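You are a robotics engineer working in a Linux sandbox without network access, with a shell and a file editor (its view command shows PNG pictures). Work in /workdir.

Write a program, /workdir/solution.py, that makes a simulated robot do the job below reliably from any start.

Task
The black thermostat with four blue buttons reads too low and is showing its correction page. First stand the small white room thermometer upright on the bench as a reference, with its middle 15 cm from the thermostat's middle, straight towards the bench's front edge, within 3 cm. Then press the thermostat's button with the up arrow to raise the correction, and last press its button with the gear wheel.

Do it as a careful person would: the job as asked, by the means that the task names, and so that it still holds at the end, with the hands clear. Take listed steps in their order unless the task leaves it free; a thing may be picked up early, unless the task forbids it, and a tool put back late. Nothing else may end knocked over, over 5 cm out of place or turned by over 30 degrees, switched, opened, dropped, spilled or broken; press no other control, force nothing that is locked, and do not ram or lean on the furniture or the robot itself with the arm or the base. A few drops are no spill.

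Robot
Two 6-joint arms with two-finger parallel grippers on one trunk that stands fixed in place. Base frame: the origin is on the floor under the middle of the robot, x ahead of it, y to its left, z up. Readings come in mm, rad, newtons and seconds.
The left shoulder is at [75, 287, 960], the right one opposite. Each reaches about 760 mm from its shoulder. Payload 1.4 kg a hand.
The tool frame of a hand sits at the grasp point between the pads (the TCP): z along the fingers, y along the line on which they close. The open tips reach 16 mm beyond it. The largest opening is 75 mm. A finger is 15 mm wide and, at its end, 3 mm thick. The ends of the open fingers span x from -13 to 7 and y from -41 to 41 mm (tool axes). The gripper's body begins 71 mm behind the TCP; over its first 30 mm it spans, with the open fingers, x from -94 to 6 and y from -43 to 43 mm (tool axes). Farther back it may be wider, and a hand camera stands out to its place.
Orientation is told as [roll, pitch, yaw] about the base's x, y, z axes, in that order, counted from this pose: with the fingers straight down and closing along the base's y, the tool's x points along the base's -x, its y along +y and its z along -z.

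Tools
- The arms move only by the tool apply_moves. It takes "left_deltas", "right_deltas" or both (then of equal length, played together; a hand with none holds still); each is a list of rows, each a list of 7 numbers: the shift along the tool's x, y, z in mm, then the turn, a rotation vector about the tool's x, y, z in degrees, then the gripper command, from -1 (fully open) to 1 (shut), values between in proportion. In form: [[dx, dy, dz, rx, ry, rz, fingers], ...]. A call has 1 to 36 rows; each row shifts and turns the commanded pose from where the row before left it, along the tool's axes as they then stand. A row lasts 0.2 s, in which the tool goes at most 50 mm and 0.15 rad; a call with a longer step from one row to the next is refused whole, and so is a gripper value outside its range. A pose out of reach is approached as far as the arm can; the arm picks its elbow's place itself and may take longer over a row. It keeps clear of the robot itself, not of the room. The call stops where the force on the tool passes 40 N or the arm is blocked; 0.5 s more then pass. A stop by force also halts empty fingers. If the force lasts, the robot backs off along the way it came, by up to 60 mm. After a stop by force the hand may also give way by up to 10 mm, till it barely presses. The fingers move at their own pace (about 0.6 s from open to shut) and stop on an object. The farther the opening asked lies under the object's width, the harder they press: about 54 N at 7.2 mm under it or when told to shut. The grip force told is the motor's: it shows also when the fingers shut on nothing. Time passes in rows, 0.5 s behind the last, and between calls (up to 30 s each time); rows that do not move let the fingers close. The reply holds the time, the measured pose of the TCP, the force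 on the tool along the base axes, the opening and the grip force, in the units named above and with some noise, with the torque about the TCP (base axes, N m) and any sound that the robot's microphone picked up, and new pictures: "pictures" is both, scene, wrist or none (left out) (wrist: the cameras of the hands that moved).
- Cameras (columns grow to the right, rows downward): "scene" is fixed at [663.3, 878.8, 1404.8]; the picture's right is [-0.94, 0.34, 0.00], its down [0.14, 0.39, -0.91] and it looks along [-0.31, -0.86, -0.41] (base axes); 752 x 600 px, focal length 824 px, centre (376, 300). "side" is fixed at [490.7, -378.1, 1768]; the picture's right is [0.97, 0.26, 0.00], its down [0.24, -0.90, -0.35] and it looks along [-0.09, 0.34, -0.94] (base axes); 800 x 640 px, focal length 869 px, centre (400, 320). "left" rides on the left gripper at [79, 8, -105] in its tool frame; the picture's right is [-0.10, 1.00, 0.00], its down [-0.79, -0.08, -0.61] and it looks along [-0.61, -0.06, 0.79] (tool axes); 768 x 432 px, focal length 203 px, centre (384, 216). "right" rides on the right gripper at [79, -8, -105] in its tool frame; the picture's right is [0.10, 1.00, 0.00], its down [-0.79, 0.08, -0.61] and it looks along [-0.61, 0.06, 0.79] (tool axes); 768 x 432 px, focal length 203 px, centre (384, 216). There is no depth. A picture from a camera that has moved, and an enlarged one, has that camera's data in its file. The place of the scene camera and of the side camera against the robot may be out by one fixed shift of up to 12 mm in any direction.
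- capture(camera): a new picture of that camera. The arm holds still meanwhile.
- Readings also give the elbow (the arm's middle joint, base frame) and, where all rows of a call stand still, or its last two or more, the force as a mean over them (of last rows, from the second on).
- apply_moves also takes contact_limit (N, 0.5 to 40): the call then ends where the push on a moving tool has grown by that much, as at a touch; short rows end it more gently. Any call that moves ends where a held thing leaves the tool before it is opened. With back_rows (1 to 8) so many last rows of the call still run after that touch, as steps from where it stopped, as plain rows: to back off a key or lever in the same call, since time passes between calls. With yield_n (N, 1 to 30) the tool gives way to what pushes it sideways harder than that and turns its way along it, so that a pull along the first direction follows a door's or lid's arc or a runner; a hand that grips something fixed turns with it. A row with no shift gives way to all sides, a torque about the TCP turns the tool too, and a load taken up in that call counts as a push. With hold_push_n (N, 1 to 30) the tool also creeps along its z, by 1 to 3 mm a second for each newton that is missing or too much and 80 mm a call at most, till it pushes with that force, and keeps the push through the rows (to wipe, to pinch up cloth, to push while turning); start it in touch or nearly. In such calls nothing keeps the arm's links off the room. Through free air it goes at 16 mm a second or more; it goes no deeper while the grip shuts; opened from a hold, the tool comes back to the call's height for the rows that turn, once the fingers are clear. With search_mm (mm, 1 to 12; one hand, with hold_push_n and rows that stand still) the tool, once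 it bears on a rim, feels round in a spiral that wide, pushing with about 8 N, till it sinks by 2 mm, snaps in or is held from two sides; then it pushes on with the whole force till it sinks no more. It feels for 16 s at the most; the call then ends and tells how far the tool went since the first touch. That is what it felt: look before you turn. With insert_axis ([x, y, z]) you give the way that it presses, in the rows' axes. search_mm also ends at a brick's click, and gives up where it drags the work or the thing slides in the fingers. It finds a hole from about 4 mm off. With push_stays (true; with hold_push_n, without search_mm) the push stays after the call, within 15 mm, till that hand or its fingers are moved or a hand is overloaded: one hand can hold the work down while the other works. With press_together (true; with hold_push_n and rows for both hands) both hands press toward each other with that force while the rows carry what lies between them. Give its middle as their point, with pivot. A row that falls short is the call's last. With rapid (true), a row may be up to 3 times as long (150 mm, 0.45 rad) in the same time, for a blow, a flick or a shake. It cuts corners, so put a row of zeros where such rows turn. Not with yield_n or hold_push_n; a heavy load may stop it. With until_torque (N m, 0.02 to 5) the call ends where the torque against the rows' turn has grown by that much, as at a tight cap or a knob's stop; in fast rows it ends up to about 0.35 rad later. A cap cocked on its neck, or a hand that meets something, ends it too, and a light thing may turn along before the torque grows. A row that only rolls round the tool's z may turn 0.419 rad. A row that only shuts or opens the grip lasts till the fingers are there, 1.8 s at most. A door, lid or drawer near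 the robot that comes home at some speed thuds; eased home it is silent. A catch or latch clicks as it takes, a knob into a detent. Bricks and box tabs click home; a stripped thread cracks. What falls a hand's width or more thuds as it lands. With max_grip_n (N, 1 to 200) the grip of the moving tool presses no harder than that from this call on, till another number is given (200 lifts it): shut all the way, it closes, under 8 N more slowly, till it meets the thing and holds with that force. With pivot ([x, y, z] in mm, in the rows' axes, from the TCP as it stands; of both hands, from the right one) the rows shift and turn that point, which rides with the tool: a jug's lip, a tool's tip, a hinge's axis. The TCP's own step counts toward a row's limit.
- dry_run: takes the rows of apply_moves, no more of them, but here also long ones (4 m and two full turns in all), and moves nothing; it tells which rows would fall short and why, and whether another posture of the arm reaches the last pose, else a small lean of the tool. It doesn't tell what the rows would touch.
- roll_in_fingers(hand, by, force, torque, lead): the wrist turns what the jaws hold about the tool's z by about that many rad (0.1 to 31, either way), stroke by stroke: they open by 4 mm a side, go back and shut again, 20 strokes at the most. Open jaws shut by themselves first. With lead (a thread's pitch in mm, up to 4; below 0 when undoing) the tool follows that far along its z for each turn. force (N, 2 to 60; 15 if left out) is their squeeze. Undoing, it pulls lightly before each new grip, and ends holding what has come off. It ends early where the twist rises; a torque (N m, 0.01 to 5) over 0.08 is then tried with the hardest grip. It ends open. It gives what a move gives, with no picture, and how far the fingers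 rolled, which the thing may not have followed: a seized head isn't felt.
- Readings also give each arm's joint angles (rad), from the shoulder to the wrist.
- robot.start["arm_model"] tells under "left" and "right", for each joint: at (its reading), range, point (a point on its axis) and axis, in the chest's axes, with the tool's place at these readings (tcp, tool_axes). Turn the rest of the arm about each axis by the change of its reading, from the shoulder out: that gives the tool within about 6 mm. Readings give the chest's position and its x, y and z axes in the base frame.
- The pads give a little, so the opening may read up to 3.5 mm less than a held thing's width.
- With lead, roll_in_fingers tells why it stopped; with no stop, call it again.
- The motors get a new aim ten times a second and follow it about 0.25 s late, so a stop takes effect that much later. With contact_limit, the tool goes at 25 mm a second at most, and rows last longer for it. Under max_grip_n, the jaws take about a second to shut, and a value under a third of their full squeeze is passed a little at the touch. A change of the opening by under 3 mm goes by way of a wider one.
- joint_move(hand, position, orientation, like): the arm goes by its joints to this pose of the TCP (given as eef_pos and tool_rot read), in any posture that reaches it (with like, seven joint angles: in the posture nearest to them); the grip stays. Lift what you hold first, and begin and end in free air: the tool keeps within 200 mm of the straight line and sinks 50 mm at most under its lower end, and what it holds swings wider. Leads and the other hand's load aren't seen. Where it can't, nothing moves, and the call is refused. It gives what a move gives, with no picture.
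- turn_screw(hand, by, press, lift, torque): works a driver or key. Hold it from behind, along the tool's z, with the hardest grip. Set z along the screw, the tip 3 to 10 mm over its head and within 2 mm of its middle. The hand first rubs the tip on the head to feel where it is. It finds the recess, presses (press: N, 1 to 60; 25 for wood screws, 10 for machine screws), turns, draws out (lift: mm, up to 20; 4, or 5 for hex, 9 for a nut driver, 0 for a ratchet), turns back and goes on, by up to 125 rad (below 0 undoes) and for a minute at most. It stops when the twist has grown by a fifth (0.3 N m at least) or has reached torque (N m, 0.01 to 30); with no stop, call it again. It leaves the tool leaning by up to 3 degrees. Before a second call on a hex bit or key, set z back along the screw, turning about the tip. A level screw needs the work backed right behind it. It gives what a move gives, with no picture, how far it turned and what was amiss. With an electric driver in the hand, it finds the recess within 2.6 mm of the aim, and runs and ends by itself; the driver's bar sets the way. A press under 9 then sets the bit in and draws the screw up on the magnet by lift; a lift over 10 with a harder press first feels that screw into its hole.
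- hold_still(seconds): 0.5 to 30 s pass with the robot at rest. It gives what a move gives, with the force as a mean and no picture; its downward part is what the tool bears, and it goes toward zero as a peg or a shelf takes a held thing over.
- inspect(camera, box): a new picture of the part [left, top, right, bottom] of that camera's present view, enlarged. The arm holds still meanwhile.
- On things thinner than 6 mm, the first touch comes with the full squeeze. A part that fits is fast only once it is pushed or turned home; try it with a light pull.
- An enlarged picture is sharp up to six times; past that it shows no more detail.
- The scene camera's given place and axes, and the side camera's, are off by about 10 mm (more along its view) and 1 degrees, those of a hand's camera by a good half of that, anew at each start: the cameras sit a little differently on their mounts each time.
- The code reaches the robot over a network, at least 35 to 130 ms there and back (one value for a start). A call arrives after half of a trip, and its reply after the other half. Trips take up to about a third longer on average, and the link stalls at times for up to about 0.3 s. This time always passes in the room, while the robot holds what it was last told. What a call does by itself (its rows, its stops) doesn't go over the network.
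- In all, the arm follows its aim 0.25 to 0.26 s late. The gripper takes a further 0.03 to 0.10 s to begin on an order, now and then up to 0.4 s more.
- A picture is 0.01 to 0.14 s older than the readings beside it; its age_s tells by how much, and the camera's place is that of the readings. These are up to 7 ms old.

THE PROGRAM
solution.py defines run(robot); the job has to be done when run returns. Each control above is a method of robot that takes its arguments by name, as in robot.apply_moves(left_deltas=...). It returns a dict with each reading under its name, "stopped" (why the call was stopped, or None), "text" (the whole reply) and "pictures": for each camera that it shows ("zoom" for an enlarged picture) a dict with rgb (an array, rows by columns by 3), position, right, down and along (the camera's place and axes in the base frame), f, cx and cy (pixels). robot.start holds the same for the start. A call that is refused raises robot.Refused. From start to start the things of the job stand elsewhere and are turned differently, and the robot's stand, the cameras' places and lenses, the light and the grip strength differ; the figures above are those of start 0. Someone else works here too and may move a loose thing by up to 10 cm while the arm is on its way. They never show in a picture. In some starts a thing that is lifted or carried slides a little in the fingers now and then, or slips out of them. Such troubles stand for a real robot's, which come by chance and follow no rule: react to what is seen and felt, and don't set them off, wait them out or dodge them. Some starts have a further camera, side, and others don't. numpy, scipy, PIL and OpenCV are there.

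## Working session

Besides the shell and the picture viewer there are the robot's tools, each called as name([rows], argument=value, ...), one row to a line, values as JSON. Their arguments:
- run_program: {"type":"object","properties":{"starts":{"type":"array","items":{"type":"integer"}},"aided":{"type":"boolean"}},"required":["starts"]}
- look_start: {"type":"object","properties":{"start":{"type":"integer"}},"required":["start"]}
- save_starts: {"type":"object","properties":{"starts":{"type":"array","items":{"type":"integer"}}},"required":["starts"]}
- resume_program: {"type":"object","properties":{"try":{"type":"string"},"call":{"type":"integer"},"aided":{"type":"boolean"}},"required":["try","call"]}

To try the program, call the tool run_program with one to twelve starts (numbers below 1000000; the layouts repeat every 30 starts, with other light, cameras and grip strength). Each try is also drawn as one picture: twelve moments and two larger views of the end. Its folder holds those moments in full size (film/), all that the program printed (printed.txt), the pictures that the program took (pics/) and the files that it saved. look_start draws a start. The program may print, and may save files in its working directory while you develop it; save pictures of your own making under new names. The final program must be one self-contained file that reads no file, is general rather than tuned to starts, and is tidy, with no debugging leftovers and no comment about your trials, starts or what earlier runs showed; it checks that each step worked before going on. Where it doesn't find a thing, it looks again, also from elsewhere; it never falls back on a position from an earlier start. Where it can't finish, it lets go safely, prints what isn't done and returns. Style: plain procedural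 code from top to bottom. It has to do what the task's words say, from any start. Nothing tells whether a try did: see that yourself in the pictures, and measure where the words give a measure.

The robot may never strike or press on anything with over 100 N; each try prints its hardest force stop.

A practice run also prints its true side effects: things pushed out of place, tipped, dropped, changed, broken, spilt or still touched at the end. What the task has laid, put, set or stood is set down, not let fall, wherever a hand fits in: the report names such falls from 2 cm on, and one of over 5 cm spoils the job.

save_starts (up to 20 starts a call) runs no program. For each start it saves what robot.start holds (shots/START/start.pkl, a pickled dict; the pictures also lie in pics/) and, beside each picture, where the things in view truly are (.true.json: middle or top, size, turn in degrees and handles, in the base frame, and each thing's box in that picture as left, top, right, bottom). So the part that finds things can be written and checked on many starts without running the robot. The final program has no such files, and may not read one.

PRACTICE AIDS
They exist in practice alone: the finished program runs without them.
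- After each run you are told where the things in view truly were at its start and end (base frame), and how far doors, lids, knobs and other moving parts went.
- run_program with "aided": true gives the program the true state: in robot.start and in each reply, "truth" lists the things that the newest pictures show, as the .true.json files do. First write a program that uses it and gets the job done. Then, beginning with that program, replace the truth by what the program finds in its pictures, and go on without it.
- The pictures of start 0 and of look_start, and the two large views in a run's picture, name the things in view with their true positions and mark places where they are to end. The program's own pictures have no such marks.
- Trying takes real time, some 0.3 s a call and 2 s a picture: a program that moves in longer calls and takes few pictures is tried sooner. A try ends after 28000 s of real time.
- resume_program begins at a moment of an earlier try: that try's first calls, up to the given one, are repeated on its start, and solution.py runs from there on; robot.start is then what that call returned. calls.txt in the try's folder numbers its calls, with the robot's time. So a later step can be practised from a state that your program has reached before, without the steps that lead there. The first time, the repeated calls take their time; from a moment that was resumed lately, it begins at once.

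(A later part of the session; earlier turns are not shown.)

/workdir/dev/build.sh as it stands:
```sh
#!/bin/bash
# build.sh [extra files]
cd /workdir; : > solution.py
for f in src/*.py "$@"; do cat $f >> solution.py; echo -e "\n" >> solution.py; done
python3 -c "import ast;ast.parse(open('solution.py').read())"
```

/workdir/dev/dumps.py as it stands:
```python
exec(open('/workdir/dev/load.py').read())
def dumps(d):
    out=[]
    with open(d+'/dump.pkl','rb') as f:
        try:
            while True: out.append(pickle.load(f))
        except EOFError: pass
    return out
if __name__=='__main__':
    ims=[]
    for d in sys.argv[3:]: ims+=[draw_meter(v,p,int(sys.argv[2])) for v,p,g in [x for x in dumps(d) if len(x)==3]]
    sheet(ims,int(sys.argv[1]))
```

```bash
cd /workdir; cat src/30_camera.py src/40_panel.py
```

```text
# ---------------------------------------------------------------- cameras

def camera_axes(view):
    return np.array([view["right"], view["down"], view["along"]])


def project(view, points):
    local = (points - view["position"]) @ camera_axes(view).T
    return local[..., :2] / np.maximum(local[..., 2:], 1e-3) * view["f"] + [view["cx"] - 0.5, view["cy"] - 0.5]


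def rays(view, pixels):
    slope = (np.asarray(pixels, float) - [view["cx"] - 0.5, view["cy"] - 0.5]) / view["f"]
    return unit(np.concatenate([slope, np.ones_like(slope[..., :1])], -1) @ np.linalg.inv(camera_axes(view)).T)


def on_level(view, pixels, height):
    way = rays(view, pixels)
    return view["position"] + way * (height - view["position"][2]) / np.minimum(way[..., 2:], -1e-3)


def pixels_per_mm(view, point):
    return view["f"] / max((point - view["position"]) @ view["along"], 1.0)


def sample(image, pixels):
    table = pixels.astype(np.float32).reshape(len(pixels), -1, 2)
    values = cv2.remap(image, table, None, cv2.INTER_LINEAR, borderMode=cv2.BORDER_REPLICATE)
    return values.reshape(pixels.shape[:-1] + image.shape[2:])


def in_picture(view, pixels, margin=0):
    size = np.array(view["rgb"].shape[1::-1])
    return ((pixels >= margin) & (pixels <= size - 1 - margin)).all(-1)


def camera_mount(bot, hand):
    view = bot.views[hand]
    pos, rot = tool_pose(bot, hand)
    return SimpleNamespace(pos=rot.T @ (view["position"] - pos), axes=camera_axes(view) @ rot, known=False)


def located(bot, camera, view):
    """A view with the hand camera's place taken from its mount, and the hand's outline masked."""
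    view = dict(view, hidden=np.zeros(view["rgb"].shape[:2], np.uint8))
    view.update({key: np.array(view[key], float) for key in ("position", "right", "down", "along")})
    if camera in HANDS:
        pos, rot = tool_pose(bot, camera)
        view["position"] = pos + rot @ bot.mounts[camera].pos
        view["right"], view["down"], view["along"] = bot.mounts[camera].axes @ rot.T
        for part in hand_parts(bot.readings[camera + "_width"]):
            outline = cv2.convexHull(project(view, placed(part, pos, rot)).astype(np.int32))
            cv2.fillConvexPoly(view["hidden"], outline, 1)
            cv2.polylines(view["hidden"], [outline], True, 1, int(view["f"] / 50) + 1)
    return view


def is_seen(view, pixels):
    return in_picture(view, pixels, 3) & (sample(view["hidden"], pixels) == 0)


def look(bot, camera):
    reply = bot.robot.capture(camera=camera)
    bot.readings.update(reply)
    return located(bot, camera, reply["pictures"][camera])


def zoom(bot, camera, point, radius):
    """An enlarged view of what lies within `radius` of a point, or None if it is out of view."""
    view = located(bot, camera, bot.views[camera])
    centre = project(view, point)
    if not in_picture(view, centre):
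        return None
    size = np.array(view["rgb"].shape[1::-1])
    half = size / 2 * np.clip(2 * radius * pixels_per_mm(view, point) / size[1], 1 / 6, 1)
    centre = np.clip(centre, half, size - half)
    reply = bot.robot.inspect(camera=camera, box=[int(round(v)) for v in (*(centre - half), *(centre + half))])
    bot.readings.update(reply)
    return located(bot, camera, reply["pictures"]["zoom"])


def finger_apex(view, grey, tip, inside):
    """The pixel where a dark finger ends against the bench, near its expected place, or None."""
    scale = pixels_per_mm(view, tip)
    expected, seed = project(view, np.array([tip, inside]))
    rows, columns = np.indices(grey.shape)
    near = np.hypot(columns - expected[0], rows - expected[1]) < 32 * scale
    body = near & (np.hypot(columns - seed[0], rows - seed[1]) < 10 * scale)
    if not body.any():
        return None
    dark = np.percentile(grey[body], 15)
    light = np.percentile(grey[near & (rows < expected[1])], 35)
    if light < 1.35 * dark:
        return None
    mask = cv2.morphologyEx((near & (grey < (dark + light) / 2)).astype(np.uint8), cv2.MORPH_OPEN, np.ones((3, 3)))
    labels = cv2.connectedComponents(mask)[1]
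    finger = labels == np.bincount(labels[body], minlength=2)[1:].argmax() + 1
    if not finger.any():
        return None
    top = rows[finger].min()
    widths = [finger[min(top + int(depth * scale), len(finger) - 1)].sum() / scale for depth in (3, 8)]
    if not (3.5 < widths[0] < 9 and widths[0] + 1.5 < widths[1] < 16):
        return None
    return np.array([columns[finger & (rows < top + 0.35 * scale)].mean(), top - 0.5])


def camera_offset(bot, hand, view, grey):
    """How far the hand camera sits from its given place, judged by the open fingertips, or None."""
    pos, rot = tool_pose(bot, hand)
    across, offsets = [], []
    for side in (-1, 1):
        tip = TIP + Y * side * (bot.readings[hand + "_width"] / 2 + TIP_INSET)
        apex = finger_apex(view, grey, pos + rot @ tip, pos + rot @ (tip + [-14, side * 2, -26]))
        if apex is None:
            return None
        way = rays(view, apex) @ rot
        across.append(np.eye(3) - np.outer(way, way))
        offsets.append(across[-1] @ (tip - bot.mounts[hand].pos))
    across, offsets = np.vstack(across), np.concatenate(offsets)
    offset = np.linalg.lstsq(across, offsets, rcond=None)[0]
    note("  offset", hand, offset.round(2), np.abs(across @ offset - offsets).max().round(2))  # DEBUG
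    fits = np.abs(across @ offset - offsets).max() < 1.2 and np.linalg.norm(offset) < 20
    return offset if fits else None


def calibrate(bot, hand, spot):
    """Finds the camera's true place on the hand by viewing the fingertips against the bench.

    The fingers stay put in the picture while the bench goes by, so taking the lightest of
    several pictures wipes out dark things behind them.
    """
    if bot.mounts[hand].known:
        return True
    set_grip(bot, hand, OPEN)
    lightest, last = 0.0, None
    for shift in ((0, 0), (-25, 20), (20, -25), (-45, -30), (-10, 70), (-10, -70), (-70, 10)):
        aim = spot + [*shift, 0]
        rot = leaning(bearing_of(bot, hand, aim), 0.15, 0.0)
        sight = rot @ unit(TIP - bot.mounts[hand].pos)
        swing(bot, hand, aim + sight * 150 / sight[2], rot)
        pos, rot = tool_pose(bot, hand)
        view = zoom(bot, hand, pos + rot @ (TIP - 8 * Z), 36)
        grey = cv2.GaussianBlur(view["rgb"].mean(2).astype(np.float32), (0, 0), 1.0)
        frame = (view["f"], view["cx"], view["cy"])
        if last is None or frame != last[0]:
            lightest = 0.0
        lightest = np.maximum(lightest, grey)
        offset = camera_offset(bot, hand, view, lightest)
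        if offset is not None and last is not None and last[1] is not None and np.linalg.norm(offset - last[1]) < 0.8:
            bot.mounts[hand].pos = bot.mounts[hand].pos + offset
            bot.mounts[hand].known = True
            return True
        last = frame, offset
    return False
# ---------------------------------------------------------------- fitting outlines

def rounded_rectangle(centre, half, radius, step, axes=(X, Y)):
    """Points on the outline, with their tangents and outward normals."""
    points, normals = [], []
    for side in range(4):
        out = np.array([np.cos(side * np.pi / 2), np.sin(side * np.pi / 2)])
        along = np.array([-out[1], out[0]])
        reach, length = half[side % 2], half[1 - side % 2] - radius
        for s in spaced(2 * length, step):
            points.append(out * reach + along * (2 * s - 1) * length)
            normals.append(out)
        for s in spaced(radius * np.pi / 2, step):
            normals.append(out * np.cos(s * np.pi / 2) + along * np.sin(s * np.pi / 2))
            points.append(out * (reach - radius) + along * length + radius * normals[-1])
    normals, axes = np.array(normals), np.array(axes)
    return centre + np.array(points) @ axes, normals[:, ::-1] * [-1, 1] @ axes, normals @ axes


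def spaced(length, step):
    count = int(round(length / step))
    return (np.arange(count) + 0.5) / max(count, 1)


def edge_frames(view, pose, points, tangents, normals):
    """Where model edges lie in a view: pixels, directions along them and outward across them."""
    pixels = project(view, placed(points, pose.pos, pose.rot))
    along = unit(project(view, placed(points + 0.2 * tangents, pose.pos, pose.rot)) - pixels)
    across = along[:, ::-1] * [1, -1]
    outward = project(view, placed(points + 0.2 * normals, pose.pos, pose.rot)) - pixels
    return pixels, along, across * np.where((outward * across).sum(1) < 0, -1, 1)[:, None]


def profiles(image, pixels, along, across, offsets, spread):
    lines = pixels[:, None] + offsets[:, None] * across[:, None]
    return np.mean([sample(image, lines + k * spread * along[:, None]) for k in (-1, 0, 1)], 0)


def strongest(response, offsets, reach):
    """The place and height of each row's best peak, with near peaks preferred."""
    weighted = response * np.exp(-0.5 * (offsets / reach) ** 2)
    weighted[:, np.abs(offsets) > reach + 1] = -np.inf
    rows, best = np.arange(len(response)), np.clip(weighted.argmax(1), 1, len(offsets) - 2)
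    before, peak, after = (response[rows, best + k] for k in (-1, 0, 1))
    fine = np.clip(0.5 * (before - after) / np.minimum(before - 2 * peak + after, -1e-6), -1, 1)
    return offsets[best] + fine * (offsets[1] - offsets[0]), peak


def solve_pose(view, pose, prior, slack, points, targets, across, noise):
    """Moves a pose so that its edge points meet their targets; outliers count little."""
    pos, rot = pose.pos, pose.rot
    for _ in range(4):
        arms = points @ rot.T
        pixels = project(view, arms + pos)
        errors = ((targets - pixels) * across).sum(1)
        moves = [np.cross(axis, arms) for axis in (X, Y, Z)] + [X, Y, Z]
        jacobian = np.stack([((project(view, arms + pos + 1e-3 * m) - pixels) * across).sum(1) / 1e-3
                             for m in moves], 1)
        weights = 1 / (noise * (1 + (errors / noise) ** 2)) ** 2
        pull = np.r_[turn_between(rot, prior.rot), prior.pos - pos] / np.square(slack)
        normal = jacobian.T @ (weights[:, None] * jacobian) + np.diag(1 / np.square(slack))
        step = np.linalg.solve(normal, jacobian.T @ (weights * errors) + pull)
        pos, rot = pos + step[3:], turn(step[:3]) @ rot
    return SimpleNamespace(pos=pos, rot=rot)


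# ---------------------------------------------------------------- the thermostat

def panel_edges():
    """The display's and the buttons' outlines, then the thin white line round them."""
    parts = [rounded_rectangle([-0.05, 0, FACE], (7.27, 15.33), 2.0, 1.5)]
    parts += [rounded_rectangle(button + FACE * Z, (4.05, 4.05), 4.05, 1.5) for button in BUTTONS.values()]
    parts += [rounded_rectangle([0.12, -0.14, FACE], (14.55, 32.5), 2.5, 2.0)]
    points, tangents, normals = (np.concatenate(column) for column in zip(*parts))
    return points, tangents, normals, np.repeat(np.arange(6), [len(part[0]) for part in parts])


def fit_panel(view, guess):
    """The thermostat's pose from a guess within a few mm, with the share of edges that fit."""
    points, tangents, normals, part = panel_edges()
    blue = cv2.GaussianBlur(view["rgb"][..., 2].astype(np.float32), (0, 0), 0.7)
    pose, scale = guess, pixels_per_mm(view, guess.pos)
    for reach in scale * np.array([3, 3, 2, 1.5, 1, 0.6, 0.4]):
        pixels, along, across = edge_frames(view, pose, points, tangents, normals)
        offsets = np.arange(-np.ceil(reach) - 4, np.ceil(reach) + 4.1, 0.5)
        lines = profiles(blue, pixels, along, across, offsets, 1.5)
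        response = np.where(part[:, None] == 5, -25 * gaussian_filter1d(lines, 2.5, order=2),
                            -5 * gaussian_filter1d(lines, 2.0, order=1))
        found, strength = strongest(response, offsets, reach)
        towards = unit(view["position"] - pose.pos) @ pose.rot
        seen = is_seen(view, pixels) & ((part % 5 == 0) | (normals @ towards > -0.3))
        use = seen & (strength > 8)
        targets = pixels + found[:, None] * across
        pose = solve_pose(view, pose, guess, [0.1, 0.1, 0.2, 20, 20, 20],
                          points[use], targets[use], across[use], max(0.7, reach / 2))
    errors = ((targets - project(view, placed(points, pose.pos, pose.rot))) * across).sum(1)
    good = use & (np.abs(errors) < max(1.0, 0.12 * scale))
    pose.quality = good.sum() / max(seen.sum(), 90)
    return pose


def blue_patches(view):
    """The pixels of each lit blue patch, the largest first."""
    red, green, blue = np.moveaxis(view["rgb"].astype(np.float32), 2, 0)
    mask = ((blue - red > 70) & (blue > 160) & (green > 0.52 * blue)).astype(np.uint8)
    _, labels, stats, _ = cv2.connectedComponentsWithStats(mask)
    order = [k for k in np.argsort(-stats[:, 4]) if k and stats[k, 4] >= 6]
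    return [np.argwhere(labels == k)[:, ::-1] for k in order[:5]]


def display_guess(view, pixels):
    """A level pose that shows the display as this patch; the patch's size gives the distance."""
    square = pixels[:, None] + corners((-0.5, 0.5), (-0.5, 0.5), (0,))[:, :2]
    ground = on_level(view, square.reshape(-1, 2), view["position"][2] - 200)
    centre, sides, angle = cv2.minAreaRect(ground[:, :2].astype(np.float32))
    centre = np.array([*centre, ground[0, 2]])
    scale = np.sqrt(30.6 * 14.5 / (sides[0] * sides[1]))
    yaw = np.radians(angle + (90 if sides[0] > sides[1] else 0))
    return SimpleNamespace(pos=view["position"] + scale * (centre - view["position"]) - FACE * Z, rot=turn(Z * yaw))


def face_patch(view, pose, centre, half, per_mm):
    """A part of the thermostat's face, seen square on and upright."""
    down, right = np.meshgrid(*(np.arange(-h * per_mm, h * per_mm + 1) / per_mm for h in half), indexing="ij")
    points = centre - down[..., None] * X - right[..., None] * Y
    pixels = project(view, pose.pos + points @ pose.rot.T)
    return sample(view["rgb"].astype(np.float32), pixels), is_seen(view, pixels)


def icon_match(view, pose):
    """How well the signs on the buttons agree with two arrows, a gear wheel and a power sign."""
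    down, right = np.mgrid[-15:16, -15:16] / 5
    radius = np.hypot(down, right)
    arrow = (np.abs(right) < (down + 2.4) / 2) & (down < 1.0 + 0.4 * np.abs(right))
    signs = {"up": arrow, "down": arrow[::-1], "gear": (radius > 1.1) & (radius < 2.4),
             "power": (np.abs(radius - 2.2) < 0.25) | ((np.abs(right) < 0.2) & (down < 0))}
    total = 0.0
    for name, sign in signs.items():
        patch, seen = face_patch(view, pose, BUTTONS[name], (3, 3), 5)
        use = seen & (radius < 2.7)
        if use.sum() > 400 and patch[..., 0][use].std() > 1:
            total += np.corrcoef(cv2.GaussianBlur(sign.astype(float), (0, 0), 1.5)[use], patch[..., 0][use])[0, 1]
    return total


def panel_in(view, expected=None):
    """The thermostat's pose in an enlarged view, or None."""
    if view is None:
        return None
    guesses = [] if expected is None else [expected]
    for pixels in blue_patches(view)[:1]:
        if expected is not None:
            centre = rays(view, cv2.minAreaRect(pixels.astype(np.float32))[0])
            distance = np.linalg.norm(expected.pos - view["position"])
            guesses.append(SimpleNamespace(pos=view["position"] + distance * centre - FACE * Z, rot=expected.rot))
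        guesses.append(display_guess(view, pixels))
    best = None
    for guess in guesses:
        pose = fit_panel(view, guess)
        if 0.3 < pose.quality < 0.85:
            pose = fit_panel(view, pose)
        if pose.rot[2, 2] > 0.9 and (best is None or pose.quality > best.quality):
            best = pose
        if best is not None and best.quality > 0.8:
            break
    note("  panel", best and round(best.quality, 2))  # DEBUG
    if best is None or best.quality < 0.6:
        return None
    turned = SimpleNamespace(pos=best.pos, rot=best.rot @ turn(Z * np.pi))
    if expected is None:
        lead = icon_match(view, best) - icon_match(view, turned)
    else:
        lead = best.rot[:, 0] @ expected.rot[:, 0]
    if abs(lead) < 0.7:
        return None
    return best if lead > 0 else fit_panel(view, turned)


def find_panel(bot, camera):
    """Looks for the thermostat all over one camera's view; gives its pose or None."""
    view = look(bot, camera)
    for pixels in blue_patches(view):
        guess = display_guess(view, pixels)
        if not (0 < guess.pos[0] < 1200 and abs(guess.pos[1]) < 900 and 400 < guess.pos[2] < 1150):
            continue
        pose = panel_in(zoom(bot, camera, guess.pos, 55))
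        if pose is not None:
            return pose
    return None
```

```bash
cd /workdir; cat src/50_meter.py src/55_survey.py
```

```text
# ---------------------------------------------------------------- the thermometer

def meter_edges(eye):
    """The key's outline, the top's rim and the upright edges, as seen from a point of its frame."""
    key, key_tangents, key_normals = rounded_rectangle(METER_TOP * Z, KEY_HALF, 1.5, 1.5)
    key[:, 2] += (KEY_TOP - METER_TOP) * (((eye - key) * key_normals).sum(1) < 0)
    half, top = METER_HALF - METER_ROUND, METER_TOP - METER_ROUND
    rim, rim_tangents, rim_sides = rounded_rectangle(top * Z, half, 0.0, 2.0)
    posts = corners((-half[0], half[0]), (-half[1], half[1]), np.arange(10, top - 2, 3.0))
    cores, tangents = np.vstack([rim, posts]), np.vstack([rim_tangents, posts * 0 + Z])
    faces = np.vstack([rim_sides, np.sign(posts) * X]), np.vstack([rim * 0 + Z, np.sign(posts) * Y])
    facing = sum((((eye - cores) * face).sum(1) > METER_ROUND).astype(int) for face in faces)
    crease, contour = unit(sum(faces) * [1, 1, 0.6]), unit(np.cross(tangents, eye - cores))
    contour *= np.sign((contour * crease).sum(1))[:, None]
    points = cores + METER_ROUND * np.where(facing[:, None] == 2, crease, contour)
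    normals = np.where(facing[:, None] == 2, faces[0] - faces[1], contour)
    part = np.repeat([0, 1, 2], [len(key), len(rim), len(posts)])
    shown = np.r_[np.full(len(key), eye[2] > KEY_TOP + 10), facing > 0]
    return (np.vstack([key, points])[shown], np.vstack([key_tangents, tangents])[shown],
            np.vstack([key_normals, normals])[shown], part[shown])


def log_grey(view, blur):
    return cv2.GaussianBlur(np.log(view["rgb"].mean(2, dtype=np.float32) + 10), (0, 0), blur)


def fit_meter(view, guess, tilt):
    """The thermometer's pose from a near guess, with the share of its edges that fit."""
    pose, scale = guess, pixels_per_mm(view, guess.pos + METER_TOP * Z)
    grey = log_grey(view, max(0.6, 0.3 * scale))
    for reach in (5, 4, 3, 3, 2, 2, 1.5):
        points, tangents, normals, part = meter_edges((view["position"] - pose.pos) @ pose.rot)
        pixels, along, across = edge_frames(view, pose, points, tangents, normals)
        offsets = np.arange(-reach - 2, reach + 2.1, 0.25)
        slope = 8 * gaussian_filter1d(profiles(grey, pixels, along, across, offsets * scale, 0.8 * scale), 2.0, order=1)
        response = np.select([part[:, None] == 0, part[:, None] == 1], [slope, -slope], np.abs(slope))
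        found, strength = strongest(np.sqrt(np.maximum(response, 0)), offsets, reach)
        seen = is_seen(view, pixels)
        use = seen & (strength ** 2 > np.where(part == 0, 0.06, 0.025))
        targets = pixels + scale * found[:, None] * across
        pose = solve_pose(view, pose, guess, [tilt, tilt, 0.3, 15, 15, 15],
                          points[use], targets[use], across[use], scale * max(1.0, reach / 2))
    errors = ((targets - project(view, placed(points, pose.pos, pose.rot))) * across).sum(1)
    good = use & (np.abs(errors) < 1.3 * scale)
    pose.shares = np.array([good[part == k].sum() / max(seen[part == k].sum(), 20) for k in range(3)])  # DEBUG
    weights = np.array([2.0, 1.0, 1.0])[part]
    pose.quality = weights[good].sum() / max(weights[seen].sum(), 0.7 * weights.sum())
    return pose


def patch_mean(image, x, y, half_x=0.0, half_y=0.0):
    """For each cell of a map, the mean over a rectangle that lies (x, y) mm from it."""
    size = 2 * round(half_x / CELL) + 1, 2 * round(half_y / CELL) + 1
    return np.roll(cv2.blur(image, size), (-round(y / CELL), -round(x / CELL)), (0, 1))


def top_score(top, key, bench_grey):
    """How much each cell looks like a grey key amid a white top that runs along the map's rows."""
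    keys = np.array([patch_mean(key, x, 0, 3, 3) for x in (-6, 0, 6)])
    whites = np.array([patch_mean(top, x, y, 4.5, 1.5) for x in (-24, 24) for y in (-4.5, 4.5)])
    rims = []
    for side in (-1, 1):
        step = np.clip(top - patch_mean(top, 0, side * 7.5), -0.1, 0.1)
        rims += [patch_mean(step, x, side * 7.5, 6, 0) for x in (-22.5, 22.5)]
        step = np.clip(top - patch_mean(top, side * 10.5, 0), -0.1, 0.1)
        rims.append(patch_mean(step, side * 27, 0, 0, 6))
    white = whites.mean(0)
    contrast = whites.min(0) - keys.max(0)
    flaws = 2 * np.ptp(whites, axis=0) + np.maximum(white - keys.min(0) - 0.8, 0) + np.maximum(bench_grey - white, 0)
    return np.minimum(4 * contrast, np.minimum(2 * contrast, 0.4) + 4 * np.mean(rims, 0) + 2 * np.min(rims, 0) - flaws)


def key_candidates(view, centre, radius, count):
    """Upright poses round a point of the bench at which the thermometer's top seems to lie."""
    steps = np.arange(-radius - 40, radius + 41, CELL)
    ground = centre + np.stack([*np.meshgrid(steps, steps), np.zeros((len(steps),) * 2)], -1)
    grey = log_grey(view, max(0.4, 0.5 * pixels_per_mm(view, centre)))
    pixels = [project(view, ground + height * Z) for height in (METER_TOP - 0.5, KEY_TOP - 1.3)]
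    layers = [sample(grey, p) for p in pixels]
    seen = is_seen(view, pixels[1]) & (np.linalg.norm(ground - centre, axis=2) < radius)
    if not seen.any():
        return []
    bench_grey = np.median(layers[0][seen])
    best, yaws = np.full(seen.shape, -9.0, np.float32), np.zeros(seen.shape)
    for yaw in np.arange(0, 180, 7.5):
        spin = cv2.getRotationMatrix2D(((len(steps) - 1) / 2,) * 2, yaw, 1)
        score = top_score(*(cv2.warpAffine(layer, spin, seen.shape) for layer in layers), bench_grey)
        score = cv2.warpAffine(score, spin, seen.shape, flags=cv2.WARP_INVERSE_MAP | cv2.INTER_LINEAR)
        yaws[score > best] = np.radians(yaw)
        best = np.maximum(best, score)
    best[~seen] = -9
    found = []
    while len(found) < count and best.max() > 0.15:
        cell = np.unravel_index(best.argmax(), best.shape)
        found.append(SimpleNamespace(pos=ground[cell], rot=turn(Z * yaws[cell]), score=best.max()))
        best[np.linalg.norm(ground - ground[cell], axis=2) < 20] = -9
    return found


def best_fit(view, guesses, tilt):
    """The best of the fits from several guesses, or None if none is a standing thermometer."""
    fits = [fit_meter(view, guess, tilt) for guess in guesses]
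    pose = fit_meter(view, max(fits, key=lambda fit: fit.quality), tilt)
    note("  meter", pose.quality.round(2), pose.shares, pose.pos, ang(pose), [round(getattr(g, "score", 0), 2) for g in guesses[:1]])  # DEBUG
    dump(view, pose, guesses[0])  # DEBUG
    return pose if pose.quality > 0.72 and pose.rot[2, 2] > 0.97 else None


def near_guesses(view, pose, spread):
    """A pose, and the same shifted to each side across the line of sight."""
    return [SimpleNamespace(pos=pose.pos + spread * shift, rot=pose.rot)
            for shift in (0, view["right"], -view["right"], view["down"], -view["down"])]


def find_meter(bot, camera, centre, radius):
    """The pose of the upright thermometer within `radius` of a point of the bench, or None."""
    view = look(bot, camera)
    for guess in key_candidates(view, centre, radius, 3):
        close = zoom(bot, camera, guess.pos + 35 * Z, 55)
        pose = close and best_fit(close, [guess] + near_guesses(close, guess, 3)[1:], 0.06 if camera in HANDS else 0.02)
        if pose and pose.quality + guess.score > 1.35:
            return pose if camera not in HANDS else learn_bend(bot, camera, pose, levelling(pose.rot[:, 2]))
    return None


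def follow_meter(bot, hand, meter):
    """Sees the thermometer anew close to where it was; gives its pose or None."""
    view = zoom(bot, hand, meter.pos + 35 * Z, 60)
    if view is None:
        return None
    pose = (best_fit(view, near_guesses(view, meter, 5), 0.03)
            or best_fit(view, near_guesses(view, meter, 11) + key_candidates(view, meter.pos, 35, 2), 0.03))
    return pose and learn_bend(bot, hand, pose, levelling(pose.rot[:, 2]))
# ---------------------------------------------------------------- looking round

def heading(pose):
    return np.arctan2(pose.rot[1, 0], pose.rot[0, 0])


def goal_of(panel):
    """The point of the bench where the thermometer is to stand."""
    return flat(panel.pos + panel.rot @ THERMOSTAT_MIDDLE) + TO_GOAL + Z * (panel.pos[2] - PANEL_HEIGHT)


def fixed_cameras(bot):
    return [camera for camera in ("side", "scene") if camera in bot.views]


def first_found(finds):
    return next((found for found in finds if found is not None), None)


def take_up(bot, hand):
    """Makes one hand the working one, with its fingers open; tells whether its camera is calibrated."""
    for other in HANDS:
        if other != hand:
            park(bot, other)
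    if bot.grip[hand] != OPEN:
        set_grip(bot, hand, OPEN)
    return bot.panel is not None and calibrate(bot, hand, goal_of(bot.panel))


def bring_into_view(bot, hand, points, distance):
    """Holds the hand so that its camera looks steeply at the points, past the open fingers."""
    centre, mount = points.mean(0), bot.mounts[hand]
    bearing, lean, roll, aside = grid(range(-45, 46, 15), range(0, 51, 10), range(-60, 61, 30), (5, 15, 25))
    rots = leaning(bearing + bearing_of(bot, hand, centre), lean, roll)
    sights = np.einsum("nij,nj->ni", rots, np.stack([-np.sin(aside), 0 * aside, np.cos(aside)], 1))
    eyes = centre - distance * sights
    pos = eyes - rots @ mount.pos
    ways = (points - eyes[:, None]) @ rots
    passing = mount.pos + ways * (TIP[0] - mount.pos[0]) / np.minimum(ways[..., :1], -1e-3)
    free = (passing[..., 2] > 35) | ((np.abs(passing[..., 1]) < 28) & (passing[..., 2] > -45))
    free &= ways[..., 0] < 0.1 * ways[..., 2]
    low = placed(hand_points(75.0), pos, rots)[..., 2].min(1) < bot.bench + SAFE_HEIGHT
    room = inverse(bot.arms[hand], pos, rots)[1]
    score = 2 * free.mean(1) - sights[:, 2] + np.minimum(room, 0.3) - 0.1 * np.abs(roll) - 0.1 * np.abs(bearing)
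    score[low | (room < 0.1)] = -np.inf
    best = score.argmax()
    note("  view", hand, free.mean(1)[best], sights[best], room[best].round(2), pos[best])  # DEBUG
    return np.isfinite(score[best]) and swing(bot, hand, pos[best], rots[best])


def sweep(bot, find):
    """Carries each hand's camera over its part of the bench until `find(hand, point)` gives something."""
    for hand in HANDS:
        take_up(bot, hand)
        side = np.sign(bot.arms[hand].points[0, 1])
        for x, y in ((480, 80), (480, 280), (640, 250), (620, 40)):
            point = np.array([x, side * y, bot.bench])
            if bring_into_view(bot, hand, point + corners((-50, 50), (-90, 90), (30,)), 330):
                found = find(hand, point)
                if found is not None:
                    return found
    return None


def search(bot, find):
    """Looks with the fixed cameras, again with the arms out of the way, then with the hands' cameras."""
    def from_afar():
        return first_found(find(camera, np.array([550.0, 0.0, bot.bench])) for camera in fixed_cameras(bot))

    found = from_afar()
    if found is None:
        for hand in HANDS:
            park(bot, hand)
        found = from_afar()
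    return found or sweep(bot, find)


def note_panel(bot, camera, panel):
    """Keeps the newest pose of the thermostat.

    A fixed camera tells best how it is turned; a hand's view that disagrees shows that hand's bend.
    """
    if panel is None:
        return None
    if camera not in HANDS:
        bot.panel_rot = panel.rot
    elif bot.panel_rot is not None:
        panel = learn_bend(bot, camera, panel, bot.panel_rot @ panel.rot.T)
    bot.panel, bot.bench = panel, panel.pos[2] - PANEL_HEIGHT
    note("PANEL", camera, panel.pos, ang(panel), "goal", goal_of(panel))  # DEBUG
    return panel


def search_panel(bot):
    return search(bot, lambda camera, _: note_panel(bot, camera, find_panel(bot, camera)))


def search_meter(bot):
    return search(bot, lambda camera, point: find_meter(bot, camera, point, 200 if camera in HANDS else 450))


def survey(bot, hand):
    """Views the thermostat and the place before it with a hand's camera; tells whether it was seen."""
    for distance in (270, 340):
        points = np.vstack([placed(corners((-15, 15), (-33, 33), (0,)), bot.panel.pos, bot.panel.rot),
                            goal_of(bot.panel) + corners((-25, 25), (-25, 25), (0, 60))])
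        if bring_into_view(bot, hand, points, distance):
            first_found(note_panel(bot, camera, find_panel(bot, camera)) for camera in fixed_cameras(bot))
            if note_panel(bot, hand, find_panel(bot, hand)):
                return True
    return False


def free_spot(view, goal):
    """The goal, shifted a little where a lead lies so near that the thermometer would rest on it."""
    steps = np.arange(-60, 61, 3.0)
    ground = goal + corners(steps, steps, (0,))
    pixels = project(view, ground + 3 * Z)
    grey, seen = sample(log_grey(view, 0.6), pixels), is_seen(view, pixels)
    dark = ground[seen & (grey < np.percentile(grey, 60) - 0.8)]
    if not 0 < len(dark) < 300:
        return goal
    shifts = corners(steps[16:25], steps[16:25], (0,))
    clearance = np.linalg.norm(goal + shifts[:, None] - dark, axis=2).min(1)
    size = np.linalg.norm(shifts, axis=1)
    return goal + shifts[np.where(size < 13, np.minimum(clearance, 42) - 0.4 * size, -np.inf).argmax()]
```

```bash
cd /workdir; cat src/60_carry.py src/70_press.py src/90_run.py
```

```text
# ---------------------------------------------------------------- carrying

def route_for(start, goal, panel):
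    """Points along a low way for the gripped thermometer that keeps clear of the thermostat."""
    beside = panel.pos[1] + 170 * np.sign(start[1] - panel.pos[1])
    start_gap = gap_to(start[None], panel, THERMOSTAT_BOXES)
    for bends in ([], [(goal[0], start[1])], [(start[0], beside), (goal[0], beside)]):
        knots = np.array([start[:2], *bends, goal[:2]])
        lengths = np.r_[0, np.cumsum(np.linalg.norm(np.diff(knots, axis=0), axis=1) + 1e-6)]
        marks = np.linspace(0, lengths[-1], max(7, int(lengths[-1] / 45) + 2))
        route = np.stack([*(np.interp(marks, lengths, k) for k in knots.T), np.linspace(start[2], goal[2], len(marks))], 1)
        if gap_to(route, panel, THERMOSTAT_BOXES) > min(60, start_gap - 3):
            break
    return route


def way_in(rot):
    """The direction in which the open fingers come to the thermometer and leave it."""
    return unit(Z - rot[..., 2])


def carry_plan(bot, meter, goal, favoured):
    """The hand, its hold across the thermometer's thickness and the turn on the way, or None.

    Where the arm can't reach a square hold, it comes in twisted and the pads square the thing up.
    """
    route = route_for(meter.pos + GRIP_HEIGHT * Z, goal + GRIP_HEIGHT * Z, bot.panel)
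    flip, twist, tilt, spin = grid((0, 180), (0, -18, 18, -32, 32), range(-40, 51, 10), range(-160, 161, 20))
    holds = turn(np.outer(flip + twist, Z)) @ turn(np.outer(tilt, -Y)) @ TOOL_DOWN
    last = len(route) - 1
    stations = [(0, 0, 0, 75), (0, 0, 70, 75), (last, 0, 0, 75), (last, 0, 50, 75)]
    stations += [(k, CARRY_HEIGHT, 0, 22) for k in range(1, last)]
    plans = []
    for hand in HANDS:
        room, gap = np.full(len(holds), 0.35), np.full(len(holds), 30.0)
        for k, lift, back, width in stations:
            left = np.flatnonzero((room > 0.08) & (gap > 6))
            if not len(left):
                break
            same = np.stack([flip + twist + spin * k / last, tilt], 1)[left].round(6)
            _, first, spread = np.unique(same, axis=0, return_index=True, return_inverse=True)
            rots = turn(np.outer(heading(meter) + spin[left[first]] * k / last, Z)) @ holds[left[first]]
            pos = route[k] + lift * Z + back * way_in(rots)
            points = placed(hand_points(width), pos, rots)
            above = points[:, 8:, 2].min(1) - (route[k, 2] - GRIP_HEIGHT) - 12
            gap[left] = np.minimum(gap[left], np.minimum(above, gap_to(points, bot.panel, THERMOSTAT_BOXES))[spread.ravel()])
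            room[left] = np.minimum(room[left], inverse(bot.arms[hand], pos, rots)[1][spread.ravel()])
        score = 4 * room + gap / 40 - np.abs(tilt) - 1.5 * np.abs(twist) - 0.15 * np.abs(spin) + 0.5 * (hand == favoured)
        score[(room <= 0.08) | (gap <= 6)] = -np.inf
        best = score.argmax()
        note("  carry", hand, score[best].round(2), np.degrees([twist[best], tilt[best], spin[best]]), room[best].round(2), gap[best].round())  # DEBUG
        if np.isfinite(score[best]):
            plans.append(SimpleNamespace(score=score[best], hand=hand, hold=holds[best], spin=spin[best], goal=goal))
    return max(plans, key=lambda plan: plan.score, default=None)


def next_leg(bot, meter, goal, favoured):
    """A plan to the goal or, where no hand reaches both ends, to a place on the way."""
    stops = [goal] + [np.array([goal[0], y, goal[2]]) for y in (0, (goal[1] + meter.pos[1]) / 2, meter.pos[1])]
    return first_found(carry_plan(bot, meter, stop, favoured) for stop in stops
                       if stop is goal or np.linalg.norm(stop - meter.pos) > 60)


def reach_round(bot, plan, meter):
    """Brings the open fingers round the thermometer, looking on the way; gives its pose or None."""
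    hand, rot = plan.hand, meter.rot @ plan.hold
    if not swing(bot, hand, meter.pos + GRIP_HEIGHT * Z + 70 * way_in(rot), rot):
        return None
    for back in (40, 0, 0, 0, None):
        seen = follow_meter(bot, hand, meter)
        if seen is None:
            return None
        twist = (heading(seen) - heading(meter) + np.pi / 2) % np.pi - np.pi / 2
        if abs(twist) > 0.25 or np.linalg.norm(seen.pos - meter.pos) > 30:
            return None
        meter = SimpleNamespace(pos=seen.pos, rot=turn(Z * (heading(meter) + twist)))
        grip, rot = meter.pos + GRIP_HEIGHT * Z, meter.rot @ plan.hold
        pos, now_rot = tool_pose(bot, hand)
        off = (grip - pos) @ meter.rot
        note("  round", back, off, np.degrees(turn_between(now_rot, rot)))  # DEBUG
        if (np.abs(off) < [7, 2.5, 6]).all() and np.linalg.norm(turn_between(now_rot, rot)) < 0.08:
            return meter
        if back is None:
            return meter if (np.abs(off) < [12, 6, 10]).all() else None
        in_line = grip + way_in(rot) * max((pos - grip) @ way_in(rot), back)
        if not move(bot, hand, grip + back * way_in(rot), rot, via=[(in_line, rot)], step=10.0, within=3.0):
            return None


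def is_holding(bot, hand):
    return 15 < bot.readings[hand + "_width"] < 30


def set_down(bot, hand, spot):
    """Lowers the held thermometer in small steps until the bench stops it."""
    stalls = 0
    for _ in range(30):
        pos, rot = tool_pose(bot, hand)
        shift = np.clip(0.4 * flat(spot - pos), -1.5, 1.5) * (pos[2] > spot[2] + 10) - 3 * Z
        ran = go(bot, hand, [(pos + shift, rot)], 10.0)
        stalls = stalls + 1 if pos[2] - tool_pose(bot, hand)[0][2] < 1.0 else 0
        note("   down", (tool_pose(bot, hand)[0] - spot), stalls, force(bot, hand))  # DEBUG
        if not ran or not is_holding(bot, hand) or pos[2] < spot[2] - 18:
            return
        if stalls >= (3 if pos[2] < spot[2] + 12 else 6):
            return


def back_off(bot, hand):
    """Draws the open fingers away from the thermometer and lifts them over it."""
    pos, rot = tool_pose(bot, hand)
    if pos[2] < bot.bench + GRIP_HEIGHT + 50:
        go(bot, hand, [(pos + 50 * way_in(rot), rot)], 10.0)
    rise(bot, hand, 30)


def carry(bot, plan, meter):
    """Grips the thermometer that the fingers are round, takes it to the plan's goal and lets go."""
    hand = plan.hand
    set_grip(bot, hand, SHUT, max_grip_n=GRIP_FORCE)
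    play(bot, hand, [STILL] * 4)
    note("  gripped", bot.readings[hand + "_width"], bot.readings[hand + "_grasp_force"], tool_pose(bot, hand)[0])  # DEBUG
    pos, rot = tool_pose(bot, hand)
    spot = flat(plan.goal + turn(Z * plan.spin) @ (pos - meter.pos)) + pos * Z
    route = route_for(pos, spot, bot.panel)
    for point, share in zip(route, np.linspace(0, 1, len(route))):
        pose = point + CARRY_HEIGHT * Z, turn(Z * plan.spin * share) @ rot
        ran = is_holding(bot, hand) and (move(bot, hand, *pose, step=10.0) if share in (0, 1) else go(bot, hand, [pose], 14.0))
        note("  way", tool_pose(bot, hand)[0] - point, bot.readings[hand + "_width"], ran)  # DEBUG
        if not ran:
            spot = flat(tool_pose(bot, hand)[0]) + pos * Z
            break
    if is_holding(bot, hand):
        set_down(bot, hand, spot)
    set_grip(bot, hand, OPEN)
    back_off(bot, hand)


def view_meter(bot, hand, meter):
    """Sees the thermometer with a hand's camera from above where it was; gives its pose or None."""
    for distance in (240, 330):
        if bring_into_view(bot, hand, meter.pos + corners((-40, 40), (-40, 40), (0, 60)), distance):
            found = find_meter(bot, hand, flat(meter.pos) + bot.bench * Z, 180)
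            if found is not None:
                return found
    return None


def stand_meter(bot):
    """Brings the thermometer to its place and checks it there; gives its pose, or None on failure."""
    hand, meter, carries = None, None, 0
    for _ in range(10):
        meter = meter or search_meter(bot)
        if meter is None:
            return None
        plan = next_leg(bot, meter, goal_of(bot.panel), hand)
        hand = plan.hand if plan else min(HANDS, key=lambda h: np.linalg.norm(meter.pos - bot.arms[h].points[0]))
        take_up(bot, hand)
        if not survey(bot, hand) and not search_panel(bot):
            return None
        goal = goal_of(bot.panel)
        spot = free_spot(look(bot, hand), goal)
        near = find_meter(bot, hand, goal, 60)
        if near is not None:
            miss = np.linalg.norm(flat(near.pos - goal_of(bot.panel)))
            note("MISS", near.pos - goal_of(bot.panel))  # DEBUG
            if miss < (16 if carries < 3 else 22):
                return near
        meter = near or view_meter(bot, hand, meter)
        plan = meter and next_leg(bot, meter, spot, hand)
        if plan is None or plan.hand != hand:
            continue
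        gripped = reach_round(bot, plan, meter)
        if gripped is None:
            back_off(bot, hand)
            continue
        if near is not None:
            plan.goal = plan.goal + gripped.pos - near.pos
        carry(bot, plan, gripped)
        carries += 1
        meter = SimpleNamespace(pos=flat(plan.goal) + bot.bench * Z, rot=turn(Z * plan.spin) @ gripped.rot)
    return None
# ---------------------------------------------------------------- pressing

def touch_point(down):
    """The point of the shut fingers that touches first, for a direction in the tool frame."""
    return TIP + TIP_BULGE * down + Y * TIP_INSET * np.tanh(8 * down[..., 1:2])


def press_plan(bot, button, meter, hands):
    """The hand and orientation that put a corner of the fingertips on a button, in good view."""
    panel = bot.panel
    target = panel.pos + panel.rot @ BUTTONS[button]
    up = panel.rot[:, 2]
    face = placed(corners((-8, 0, 8), np.linspace(-28, 28, 9), (FACE,)), panel.pos, panel.rot)
    plans = []
    for hand in hands:
        bearing, lean, roll = grid(range(-40, 41, 10), range(15, 66, 4), range(-110, 111, 10))
        rots = leaning(bearing + bearing_of(bot, hand, target), lean, roll)
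        rots = rots[np.abs(-up @ rots[..., 0].T - 0.37) < 0.13]
        down = -up @ rots
        pos = target - np.einsum("nij,nj->ni", rots, touch_point(down))
        mount = bot.mounts[hand].pos
        steepness = -down @ unit(mount - TIP)
        sights = (face - pos[:, None]) @ rots - mount
        crossing = mount + sights * (TIP[0] - mount[0]) / sights[..., :1]
        covered = (np.abs(crossing[..., 1]) < 4 + 0.3 * (TIP[2] - crossing[..., 2])) & (crossing[..., 2] < TIP[2])
        points = placed(hand_points(0.0)[8:], pos, rots)
        gap = np.minimum(gap_to(points, panel, THERMOSTAT_BOXES), gap_to(points, meter, METER_BOXES) - 18)
        room = np.minimum(inverse(bot.arms[hand], pos, rots)[1], inverse(bot.arms[hand], pos + 45 * up, rots)[1])
        score = (steepness - 0.2 * np.abs(down[:, 1]) - 0.8 * covered.mean(1) + 1.5 * np.minimum(room, 0.3)
                 + 0.08 * bot.mounts[hand].known)
        score[(room < 0.1) | (gap < 7) | (steepness < 0.22)] = -np.inf
        best = score.argmax()
        note("  plan", hand, score[best].round(2), down[best].round(2), steepness[best].round(2), room[best].round(2), gap[best].round())  # DEBUG
        if np.isfinite(score[best]):
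            plans.append((score[best], hand, rots[best]))
    return max(plans, key=lambda plan: plan[0])[1:] if plans else (None, None)


def over_button(bot, button, rot, height):
    """Where the TCP has to be for the fingertips to stand that high over a button."""
    up = bot.panel.rot[:, 2]
    return bot.panel.pos + bot.panel.rot @ BUTTONS[button] + height * up - rot @ touch_point(-up @ rot)


def follow_panel(bot, hand):
    """Sees the thermostat anew close to where it was; gives the view, or None if it isn't there."""
    view = zoom(bot, hand, bot.panel.pos, 48)
    panel = panel_in(view, bot.panel)
    if panel is None:
        return None
    bot.panel = panel
    return view


def line_up(bot, hand, button, rot):
    """Steers the fingertips down a funnel to just over a button; gives their height there or None.

    Play in the shoulder lets the hand dip when it is drawn in, so the room for a sideways step
    shrinks with the height.
    """
    clicks = bot.clicks
    for _ in range(30):
        if bot.clicks > clicks or follow_panel(bot, hand) is None:
            return None
        pos, now_rot = tool_pose(bot, hand)
        off = (pos - over_button(bot, button, now_rot, 0)) @ bot.panel.rot
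        miss, height = np.linalg.norm(off[:2]), off[2]
        note("   off", off, np.degrees(turn_between(now_rot, rot)))  # DEBUG
        if miss < 1.1 and 2 < height < HOVER + 3:
            return height
        wanted = HOVER + np.clip(2.5 * (miss - 1.0), 0, 24)
        climb = np.clip(wanted - height, -max(3.0, 0.55 * (height - HOVER)), 8.0)
        aside = -flat(off) * min(0.85, max(height + climb - 3, 0) / (2.3 * miss + 1e-6) if height < 20 else 1)
        next_rot = rot if height > 20 else now_rot
        goal = pos + bot.panel.rot @ (aside + climb * Z) + (now_rot - next_rot) @ TIP
        if inverse(bot.arms[hand], goal, next_rot)[1][0] < 0.04 or not go(bot, hand, [(goal, next_rot)], 8.0):
            return None
    return None


def tap(bot, hand, depth):
    """One stroke down and straight back, too brief to count as holding the button."""
    way = np.r_[-bot.panel.rot[:, 2] @ tool_pose(bot, hand)[1], 0, 0, 0]
    if not play(bot, hand, [way * depth / 4] * 4 + [STILL] + [way * -(depth + 18) / 2] * 2 + [STILL]):
        rise(bot, hand, 20)


def read_display(bot, hand):
    """The display's lit strokes as a map from 0 to 1, taken while its blinking line is on, or None."""
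    for _ in range(7):
        view = follow_panel(bot, hand)
        if view is None:
            return None
        patch, seen = face_patch(view, bot.panel, FACE * Z, (6.4, 10), 5)
        strokes = cv2.morphologyEx(cv2.GaussianBlur(patch[..., 0], (0, 0), 0.8), cv2.MORPH_TOPHAT, np.ones((11, 11)))
        lit = np.where(seen, strokes / max(np.percentile(strokes[33:], 95), 20), np.nan)
        dump(lit, patch)  # DEBUG
        if seen.mean() > 0.8 and np.nanpercentile(lit[:32], 96) > 0.7:
            return lit
        time.sleep(0.2)
    return None


def has_changed(before, after, button):
    """Whether the line that a button changes (the value, or the page's name) shows other strokes."""
    line = slice(0, 32) if button == "up" else slice(33, None)
    count = 0
    for old, new in ((before, after), (after, before)):
        near = cv2.dilate(np.nan_to_num(old, nan=1.0), np.ones((3, 3)))
        count += ((np.nan_to_num(new) > 0.7) & (near < 0.3))[line].sum()
    note("  changed", count)  # DEBUG
    return count > 12


def press(bot, button, meter):
    """Presses a button once, and again only if the thermostat didn't answer; tells whether it did."""
    beyond = 7.0
    for _ in range(7):
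        hand, rot = press_plan(bot, button, meter, HANDS)
        if hand is None:
            return False
        if bot.grip[hand] != SHUT or follow_panel(bot, hand) is None:
            if not (take_up(bot, hand) and survey(bot, hand)):
                search_panel(bot)
                continue
            set_grip(bot, hand, SHUT)
        rot = press_plan(bot, button, meter, [hand])[1]
        if rot is None or not swing(bot, hand, over_button(bot, button, rot, 45), rot):
            park(bot, hand)
            continue
        if follow_panel(bot, hand) is None and not note_panel(bot, hand, find_panel(bot, hand)):
            park(bot, hand)
            continue
        note_panel(bot, hand, bot.panel)
        before, clicks = read_display(bot, hand), bot.clicks
        height = line_up(bot, hand, button, rot)
        if height is None:
            rise(bot, hand, 25)
        else:
            tap(bot, hand, height + beyond)
            beyond += 4
        after = read_display(bot, hand)
        note("PRESS", button, height, bot.clicks - clicks)  # DEBUG
        rise(bot, hand, 20)
        if has_changed(before, after, button) if before is not None and after is not None else bot.clicks > clicks:
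            return True
    return False
# ---------------------------------------------------------------- the job

def do_job(bot):
    """Does the steps in their order; gives what is left undone, or None."""
    if search_panel(bot) is None:
        return "the thermostat was not found, so the thermometer isn't placed and no button is pressed"
    meter = stand_meter(bot)
    if meter is None:
        return "the thermometer doesn't stand in its place, so no button is pressed"
    if not press(bot, "up", meter):
        return "the up button and the gear button are not pressed"
    if not press(bot, "gear", meter):
        return "the gear button is not pressed"
    return None


def run(robot):
    start = robot.start
    bot = SimpleNamespace(robot=robot, readings=dict(start), views=dict(start["pictures"]), clicks=0,
                          arms={hand: arm_model(start, hand) for hand in HANDS},
                          grip={hand: OPEN for hand in HANDS}, panel=None, panel_rot=None,
                          bench=start["chest position"][2] - 160)
    bot.mounts = {hand: camera_mount(bot, hand) for hand in HANDS}
    undone = do_job(bot)
    for hand in HANDS:
        park(bot, hand)
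    print("Done." if undone is None else f"Not done: {undone}.")
    for cam in fixed_cameras(bot): zoom(bot, cam, bot.panel.pos, 50)  # DEBUG
```

```bash
cd /workdir; sed -i 's/beyond = 7.0/beyond = 10.0/' src/70_press.py; bash dev/build.sh; cat dev/disp.py; ls runs
```

```text
exec(open('/workdir/dev/dumps.py').read().split("if __name__")[0])
note=lambda *a:None
rows=[]
for d in sys.argv[1:]:
    D=[x for x in dumps(d) if len(x)==2]
    ims=[np.vstack([p[...,::-1],np.repeat(np.clip(np.nan_to_num(l,nan=.5),0,1)[...,None]*255,3,2)]).astype(np.uint8) for l,p in D][:12]
    last=np.zeros((130,101,3),np.uint8)
    for k,f in enumerate(sorted(glob.glob(d+'/pics/*zoom.png'))[-2:]):
        v=load(f); v['hidden']=np.zeros(v['rgb'].shape[:2],np.uint8); p=panel_in(v)
        if p: last[65*k:65*k+65]=face_patch(v,p,FACE*Z,(6.4,10),5)[0][...,::-1]
    cv2.putText(last,d.split('start')[1],(0,10),0,.4,(0,0,255))
    rows.append(np.hstack([last]+ims+[last*0]*(12-len(ims))))
cv2.imwrite('/workdir/dev/v.png',np.vstack(rows))
003_start0
004_start28
005_start28
006_start28
007_start13
007_start28
007_start9
008_start13
009_start0
009_start13
009_start19
010_start0
010_start13
```

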